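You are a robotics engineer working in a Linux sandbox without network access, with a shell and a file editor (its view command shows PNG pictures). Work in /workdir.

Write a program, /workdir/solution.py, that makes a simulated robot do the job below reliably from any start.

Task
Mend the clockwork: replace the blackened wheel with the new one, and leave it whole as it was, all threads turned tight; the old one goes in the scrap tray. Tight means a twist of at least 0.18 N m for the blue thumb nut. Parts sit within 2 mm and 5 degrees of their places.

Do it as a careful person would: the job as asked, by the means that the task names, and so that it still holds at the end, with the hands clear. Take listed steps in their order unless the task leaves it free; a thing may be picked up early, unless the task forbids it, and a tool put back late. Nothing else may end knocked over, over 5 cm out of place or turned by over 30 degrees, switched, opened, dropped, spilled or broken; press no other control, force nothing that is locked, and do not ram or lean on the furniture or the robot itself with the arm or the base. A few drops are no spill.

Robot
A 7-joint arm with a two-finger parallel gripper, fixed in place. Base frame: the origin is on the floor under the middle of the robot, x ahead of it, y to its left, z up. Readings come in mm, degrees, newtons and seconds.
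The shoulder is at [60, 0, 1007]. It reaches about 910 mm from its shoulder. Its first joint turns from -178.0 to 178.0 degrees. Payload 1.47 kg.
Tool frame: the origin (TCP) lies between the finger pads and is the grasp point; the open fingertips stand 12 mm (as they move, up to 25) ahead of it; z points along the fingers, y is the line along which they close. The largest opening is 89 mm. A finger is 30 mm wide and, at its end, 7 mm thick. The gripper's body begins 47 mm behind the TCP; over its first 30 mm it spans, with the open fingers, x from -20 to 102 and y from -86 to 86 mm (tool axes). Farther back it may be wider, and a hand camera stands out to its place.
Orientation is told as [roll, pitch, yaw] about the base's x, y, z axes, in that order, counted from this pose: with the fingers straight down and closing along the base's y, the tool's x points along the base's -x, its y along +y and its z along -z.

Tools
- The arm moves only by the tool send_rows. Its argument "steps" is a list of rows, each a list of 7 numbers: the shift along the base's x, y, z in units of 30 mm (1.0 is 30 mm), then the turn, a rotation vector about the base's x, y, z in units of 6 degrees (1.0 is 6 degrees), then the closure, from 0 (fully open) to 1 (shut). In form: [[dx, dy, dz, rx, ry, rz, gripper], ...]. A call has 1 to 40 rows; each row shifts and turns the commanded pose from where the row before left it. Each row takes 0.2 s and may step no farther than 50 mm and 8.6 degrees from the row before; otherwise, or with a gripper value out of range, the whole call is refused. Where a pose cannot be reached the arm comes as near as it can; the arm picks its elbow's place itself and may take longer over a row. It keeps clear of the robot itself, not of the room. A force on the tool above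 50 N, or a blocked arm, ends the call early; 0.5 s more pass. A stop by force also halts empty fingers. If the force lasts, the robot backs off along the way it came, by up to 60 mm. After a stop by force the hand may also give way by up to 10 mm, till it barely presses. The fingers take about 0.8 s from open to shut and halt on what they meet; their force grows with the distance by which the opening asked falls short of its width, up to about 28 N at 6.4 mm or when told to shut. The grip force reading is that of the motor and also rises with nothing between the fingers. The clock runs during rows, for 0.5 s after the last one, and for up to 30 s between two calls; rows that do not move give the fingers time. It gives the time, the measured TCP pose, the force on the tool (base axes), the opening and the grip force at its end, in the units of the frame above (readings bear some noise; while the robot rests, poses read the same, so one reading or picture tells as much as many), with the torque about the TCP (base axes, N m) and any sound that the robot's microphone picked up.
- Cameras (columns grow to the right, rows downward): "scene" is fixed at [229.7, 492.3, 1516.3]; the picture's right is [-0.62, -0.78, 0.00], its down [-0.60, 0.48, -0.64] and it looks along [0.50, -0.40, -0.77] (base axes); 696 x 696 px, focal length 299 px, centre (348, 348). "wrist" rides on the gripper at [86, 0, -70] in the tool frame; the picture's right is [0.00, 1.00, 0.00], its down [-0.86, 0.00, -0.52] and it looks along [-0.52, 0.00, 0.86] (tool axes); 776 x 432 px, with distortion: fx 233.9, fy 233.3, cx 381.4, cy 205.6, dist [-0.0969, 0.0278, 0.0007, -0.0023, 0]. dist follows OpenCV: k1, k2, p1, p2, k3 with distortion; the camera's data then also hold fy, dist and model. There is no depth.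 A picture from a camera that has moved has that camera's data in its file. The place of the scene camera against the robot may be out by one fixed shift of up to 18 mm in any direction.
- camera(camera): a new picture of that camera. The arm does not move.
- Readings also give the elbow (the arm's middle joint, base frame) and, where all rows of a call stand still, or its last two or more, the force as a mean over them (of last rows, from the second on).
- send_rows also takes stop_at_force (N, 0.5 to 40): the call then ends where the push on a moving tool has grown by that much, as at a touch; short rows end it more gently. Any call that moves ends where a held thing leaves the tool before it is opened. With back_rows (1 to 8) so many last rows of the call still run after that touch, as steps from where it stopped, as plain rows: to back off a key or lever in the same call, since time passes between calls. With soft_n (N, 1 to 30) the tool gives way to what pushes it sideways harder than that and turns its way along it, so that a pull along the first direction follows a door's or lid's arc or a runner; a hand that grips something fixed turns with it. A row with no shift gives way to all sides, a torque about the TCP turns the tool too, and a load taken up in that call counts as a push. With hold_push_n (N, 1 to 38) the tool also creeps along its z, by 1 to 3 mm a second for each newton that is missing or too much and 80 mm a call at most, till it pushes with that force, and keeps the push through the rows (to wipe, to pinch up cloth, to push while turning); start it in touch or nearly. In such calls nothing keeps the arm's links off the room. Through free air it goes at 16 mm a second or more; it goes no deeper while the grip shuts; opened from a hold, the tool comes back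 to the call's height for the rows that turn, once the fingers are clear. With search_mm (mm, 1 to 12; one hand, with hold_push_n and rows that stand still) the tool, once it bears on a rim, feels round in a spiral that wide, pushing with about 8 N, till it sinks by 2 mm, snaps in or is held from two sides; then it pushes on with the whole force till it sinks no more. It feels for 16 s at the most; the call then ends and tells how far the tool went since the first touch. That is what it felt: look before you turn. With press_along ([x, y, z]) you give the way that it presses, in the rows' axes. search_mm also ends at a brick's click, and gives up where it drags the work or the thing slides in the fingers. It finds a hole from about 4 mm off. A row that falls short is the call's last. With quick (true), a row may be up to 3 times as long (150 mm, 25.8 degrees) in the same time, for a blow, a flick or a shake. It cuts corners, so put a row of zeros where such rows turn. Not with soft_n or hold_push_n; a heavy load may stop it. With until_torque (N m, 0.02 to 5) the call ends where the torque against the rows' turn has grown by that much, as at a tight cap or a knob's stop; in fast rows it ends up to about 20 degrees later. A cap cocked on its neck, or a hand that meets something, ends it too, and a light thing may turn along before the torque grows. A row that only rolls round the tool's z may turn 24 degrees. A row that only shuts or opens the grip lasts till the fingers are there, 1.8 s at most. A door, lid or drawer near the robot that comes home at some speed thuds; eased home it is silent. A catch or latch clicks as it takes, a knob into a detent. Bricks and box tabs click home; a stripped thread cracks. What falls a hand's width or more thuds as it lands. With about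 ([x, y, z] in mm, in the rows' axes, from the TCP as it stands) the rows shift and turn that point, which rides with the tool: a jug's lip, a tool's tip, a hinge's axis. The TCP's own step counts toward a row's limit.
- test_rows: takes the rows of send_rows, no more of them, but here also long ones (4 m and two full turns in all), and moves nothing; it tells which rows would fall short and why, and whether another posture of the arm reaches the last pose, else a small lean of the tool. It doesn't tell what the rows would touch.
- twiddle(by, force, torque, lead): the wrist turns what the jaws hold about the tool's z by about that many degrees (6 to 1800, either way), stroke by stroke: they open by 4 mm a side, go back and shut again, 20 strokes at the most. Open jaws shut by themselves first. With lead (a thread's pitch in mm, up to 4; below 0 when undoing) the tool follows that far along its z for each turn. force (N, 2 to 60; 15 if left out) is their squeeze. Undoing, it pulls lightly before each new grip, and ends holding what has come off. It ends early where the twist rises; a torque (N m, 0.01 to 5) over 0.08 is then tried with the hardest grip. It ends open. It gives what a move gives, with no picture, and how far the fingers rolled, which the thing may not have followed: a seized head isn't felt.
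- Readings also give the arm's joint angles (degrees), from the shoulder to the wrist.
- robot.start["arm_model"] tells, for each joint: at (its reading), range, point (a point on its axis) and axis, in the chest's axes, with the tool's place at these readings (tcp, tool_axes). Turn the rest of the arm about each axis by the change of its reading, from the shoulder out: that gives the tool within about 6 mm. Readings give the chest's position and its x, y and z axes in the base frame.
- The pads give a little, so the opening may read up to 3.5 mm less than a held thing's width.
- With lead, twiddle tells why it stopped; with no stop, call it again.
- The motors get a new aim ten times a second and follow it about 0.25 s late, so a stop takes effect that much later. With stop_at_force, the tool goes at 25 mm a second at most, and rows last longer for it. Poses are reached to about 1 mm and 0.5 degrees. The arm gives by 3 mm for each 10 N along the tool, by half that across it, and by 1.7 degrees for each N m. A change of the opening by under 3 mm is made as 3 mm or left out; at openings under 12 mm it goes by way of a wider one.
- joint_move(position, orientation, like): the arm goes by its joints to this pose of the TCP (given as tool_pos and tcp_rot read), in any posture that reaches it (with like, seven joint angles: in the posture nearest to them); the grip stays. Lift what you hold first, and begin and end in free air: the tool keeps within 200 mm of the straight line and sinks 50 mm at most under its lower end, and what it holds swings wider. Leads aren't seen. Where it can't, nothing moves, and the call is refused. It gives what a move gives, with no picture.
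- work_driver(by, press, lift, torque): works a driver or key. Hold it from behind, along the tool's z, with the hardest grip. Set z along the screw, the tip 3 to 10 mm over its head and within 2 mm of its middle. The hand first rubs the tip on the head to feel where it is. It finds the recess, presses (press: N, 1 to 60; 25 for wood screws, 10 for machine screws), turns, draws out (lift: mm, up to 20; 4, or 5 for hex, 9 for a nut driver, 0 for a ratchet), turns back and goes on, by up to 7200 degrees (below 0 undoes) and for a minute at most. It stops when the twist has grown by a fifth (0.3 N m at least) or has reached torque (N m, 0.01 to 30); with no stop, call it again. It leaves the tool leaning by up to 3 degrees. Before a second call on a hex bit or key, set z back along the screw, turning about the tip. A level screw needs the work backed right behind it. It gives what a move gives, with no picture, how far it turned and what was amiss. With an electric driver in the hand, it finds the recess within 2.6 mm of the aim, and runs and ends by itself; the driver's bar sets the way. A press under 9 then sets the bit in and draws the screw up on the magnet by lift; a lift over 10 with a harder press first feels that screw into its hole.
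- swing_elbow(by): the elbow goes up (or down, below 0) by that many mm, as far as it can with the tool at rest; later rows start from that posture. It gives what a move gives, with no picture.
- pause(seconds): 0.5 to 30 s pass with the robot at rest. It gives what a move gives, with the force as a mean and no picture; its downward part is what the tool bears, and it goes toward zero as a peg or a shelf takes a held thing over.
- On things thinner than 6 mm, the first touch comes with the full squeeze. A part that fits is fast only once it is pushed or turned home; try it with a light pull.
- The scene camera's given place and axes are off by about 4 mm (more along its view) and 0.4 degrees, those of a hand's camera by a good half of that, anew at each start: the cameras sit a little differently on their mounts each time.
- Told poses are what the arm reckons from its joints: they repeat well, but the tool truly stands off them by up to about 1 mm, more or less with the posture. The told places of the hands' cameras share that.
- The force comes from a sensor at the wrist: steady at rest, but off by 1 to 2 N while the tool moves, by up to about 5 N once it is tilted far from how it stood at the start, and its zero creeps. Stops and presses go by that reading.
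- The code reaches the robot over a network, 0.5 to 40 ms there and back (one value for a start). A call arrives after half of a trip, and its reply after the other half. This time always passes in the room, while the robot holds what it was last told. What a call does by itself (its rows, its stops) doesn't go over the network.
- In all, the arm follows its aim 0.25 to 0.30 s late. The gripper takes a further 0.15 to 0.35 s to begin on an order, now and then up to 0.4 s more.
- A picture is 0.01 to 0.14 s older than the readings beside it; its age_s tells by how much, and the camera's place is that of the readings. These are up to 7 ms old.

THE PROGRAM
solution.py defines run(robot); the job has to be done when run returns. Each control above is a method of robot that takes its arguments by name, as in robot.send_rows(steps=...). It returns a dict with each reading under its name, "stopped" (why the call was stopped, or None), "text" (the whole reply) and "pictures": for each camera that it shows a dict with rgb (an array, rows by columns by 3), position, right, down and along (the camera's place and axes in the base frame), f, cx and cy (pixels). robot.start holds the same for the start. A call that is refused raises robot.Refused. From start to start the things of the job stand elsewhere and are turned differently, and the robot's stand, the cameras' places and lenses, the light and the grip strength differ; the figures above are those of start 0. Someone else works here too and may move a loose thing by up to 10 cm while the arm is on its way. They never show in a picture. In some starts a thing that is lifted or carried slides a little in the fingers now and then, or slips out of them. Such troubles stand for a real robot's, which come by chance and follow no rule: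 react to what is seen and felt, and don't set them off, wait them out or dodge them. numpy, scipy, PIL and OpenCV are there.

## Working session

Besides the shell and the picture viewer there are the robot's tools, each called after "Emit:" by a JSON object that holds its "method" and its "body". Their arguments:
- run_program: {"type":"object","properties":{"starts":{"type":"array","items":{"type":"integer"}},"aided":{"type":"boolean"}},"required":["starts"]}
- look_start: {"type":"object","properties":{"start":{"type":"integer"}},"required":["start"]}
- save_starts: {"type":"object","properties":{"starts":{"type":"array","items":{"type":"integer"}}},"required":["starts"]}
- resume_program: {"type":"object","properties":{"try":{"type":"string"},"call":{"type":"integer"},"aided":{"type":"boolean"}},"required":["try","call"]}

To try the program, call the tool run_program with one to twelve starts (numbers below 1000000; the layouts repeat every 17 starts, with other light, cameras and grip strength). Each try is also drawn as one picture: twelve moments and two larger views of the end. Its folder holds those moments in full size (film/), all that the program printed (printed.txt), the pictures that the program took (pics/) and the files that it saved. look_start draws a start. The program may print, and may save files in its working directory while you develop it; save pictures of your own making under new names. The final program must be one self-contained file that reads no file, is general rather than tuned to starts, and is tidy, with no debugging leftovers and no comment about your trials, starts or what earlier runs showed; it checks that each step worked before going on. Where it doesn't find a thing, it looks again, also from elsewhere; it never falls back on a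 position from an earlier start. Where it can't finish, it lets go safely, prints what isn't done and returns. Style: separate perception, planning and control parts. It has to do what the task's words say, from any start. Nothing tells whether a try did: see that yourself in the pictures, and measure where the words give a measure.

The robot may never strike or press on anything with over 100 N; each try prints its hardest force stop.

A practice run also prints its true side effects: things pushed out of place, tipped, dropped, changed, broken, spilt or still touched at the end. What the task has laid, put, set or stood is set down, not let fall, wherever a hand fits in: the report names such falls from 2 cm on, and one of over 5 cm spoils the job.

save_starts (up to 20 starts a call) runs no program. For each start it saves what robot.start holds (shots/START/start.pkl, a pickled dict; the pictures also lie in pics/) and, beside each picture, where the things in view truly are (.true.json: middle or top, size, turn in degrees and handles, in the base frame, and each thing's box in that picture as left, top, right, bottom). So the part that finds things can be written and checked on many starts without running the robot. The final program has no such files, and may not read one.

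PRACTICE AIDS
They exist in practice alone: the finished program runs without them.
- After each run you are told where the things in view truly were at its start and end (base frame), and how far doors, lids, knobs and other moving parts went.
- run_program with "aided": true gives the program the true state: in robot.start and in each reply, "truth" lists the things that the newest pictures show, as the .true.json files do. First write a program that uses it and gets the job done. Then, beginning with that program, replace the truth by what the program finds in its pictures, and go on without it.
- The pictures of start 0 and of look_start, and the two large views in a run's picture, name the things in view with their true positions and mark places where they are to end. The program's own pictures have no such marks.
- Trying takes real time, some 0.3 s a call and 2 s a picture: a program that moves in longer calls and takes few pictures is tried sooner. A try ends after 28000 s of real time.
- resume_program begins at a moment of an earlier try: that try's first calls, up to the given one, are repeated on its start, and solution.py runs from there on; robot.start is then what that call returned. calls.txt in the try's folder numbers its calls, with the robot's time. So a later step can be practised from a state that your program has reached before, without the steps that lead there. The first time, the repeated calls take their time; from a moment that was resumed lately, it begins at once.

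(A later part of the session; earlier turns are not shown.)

View /workdir/runs/024_start323/film.png

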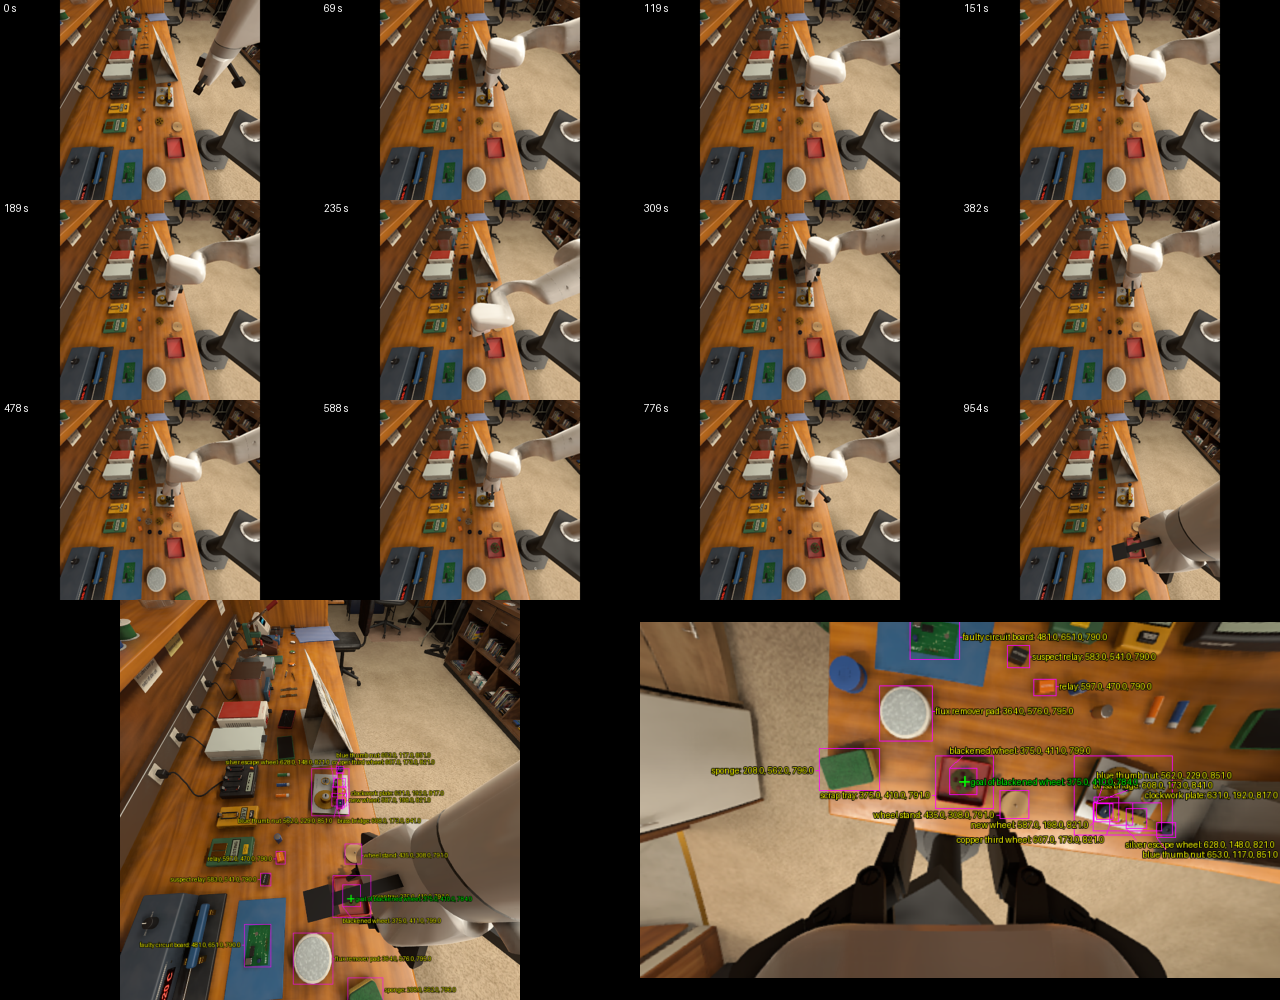

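```bash
cd /workdir; md5sum solution.py; wc -l solution.py; ls; ls dev dev/src
```

```text
6625924aa19408abc19947e9ba319aef  solution.py
1990 solution.py
__pycache__
dev
pics
runs
shots
solution.py
start0
dev:
a.png
b.png
build.sh
cases.pkl
cases.py
d13.pkl
ed.py
f.sh
g.sh
geo.py
l.sh
lib0.py
lib1.py
m0.png
m1.png
m2.png
m_case.py
m_core.py
mock.py
mont.py
mounts.pkl
names.py
p.sh
p2.sh
rec.py
s.sh
shapefit.py
src
src_016
src_018
src_019
src_020
src_020a
src_021
src_024
t1.py
t10.py
t11.py
t12.py
t13.py
t14.py
t15.py
t16.py
t17.py
t18.py
t19.py
t2.py
t20.py
t21.py
t22.py
t23.py
t24.py
t25.py
t26.py
t27.py
t28.py
t29.py
t3.py
t30.py
t31.py
t32.py
t33.py
t34.py
t35.py
t36.py
t37.py
t38.py
t39.py
t4.py
t40.py
t41.py
t42.py
t43.py
t44.py
t5.py
t6.py
t7.py
t8.py
t9.py
vm.py
x1.py
x_drop.py
x_flip.py
x_move.py
x_tray.py

dev/src:
a_head.py
b_solids.py
c_things.py
d_vision.py
e_search.py
f_plan.py
g_control.py
h_job.py
```

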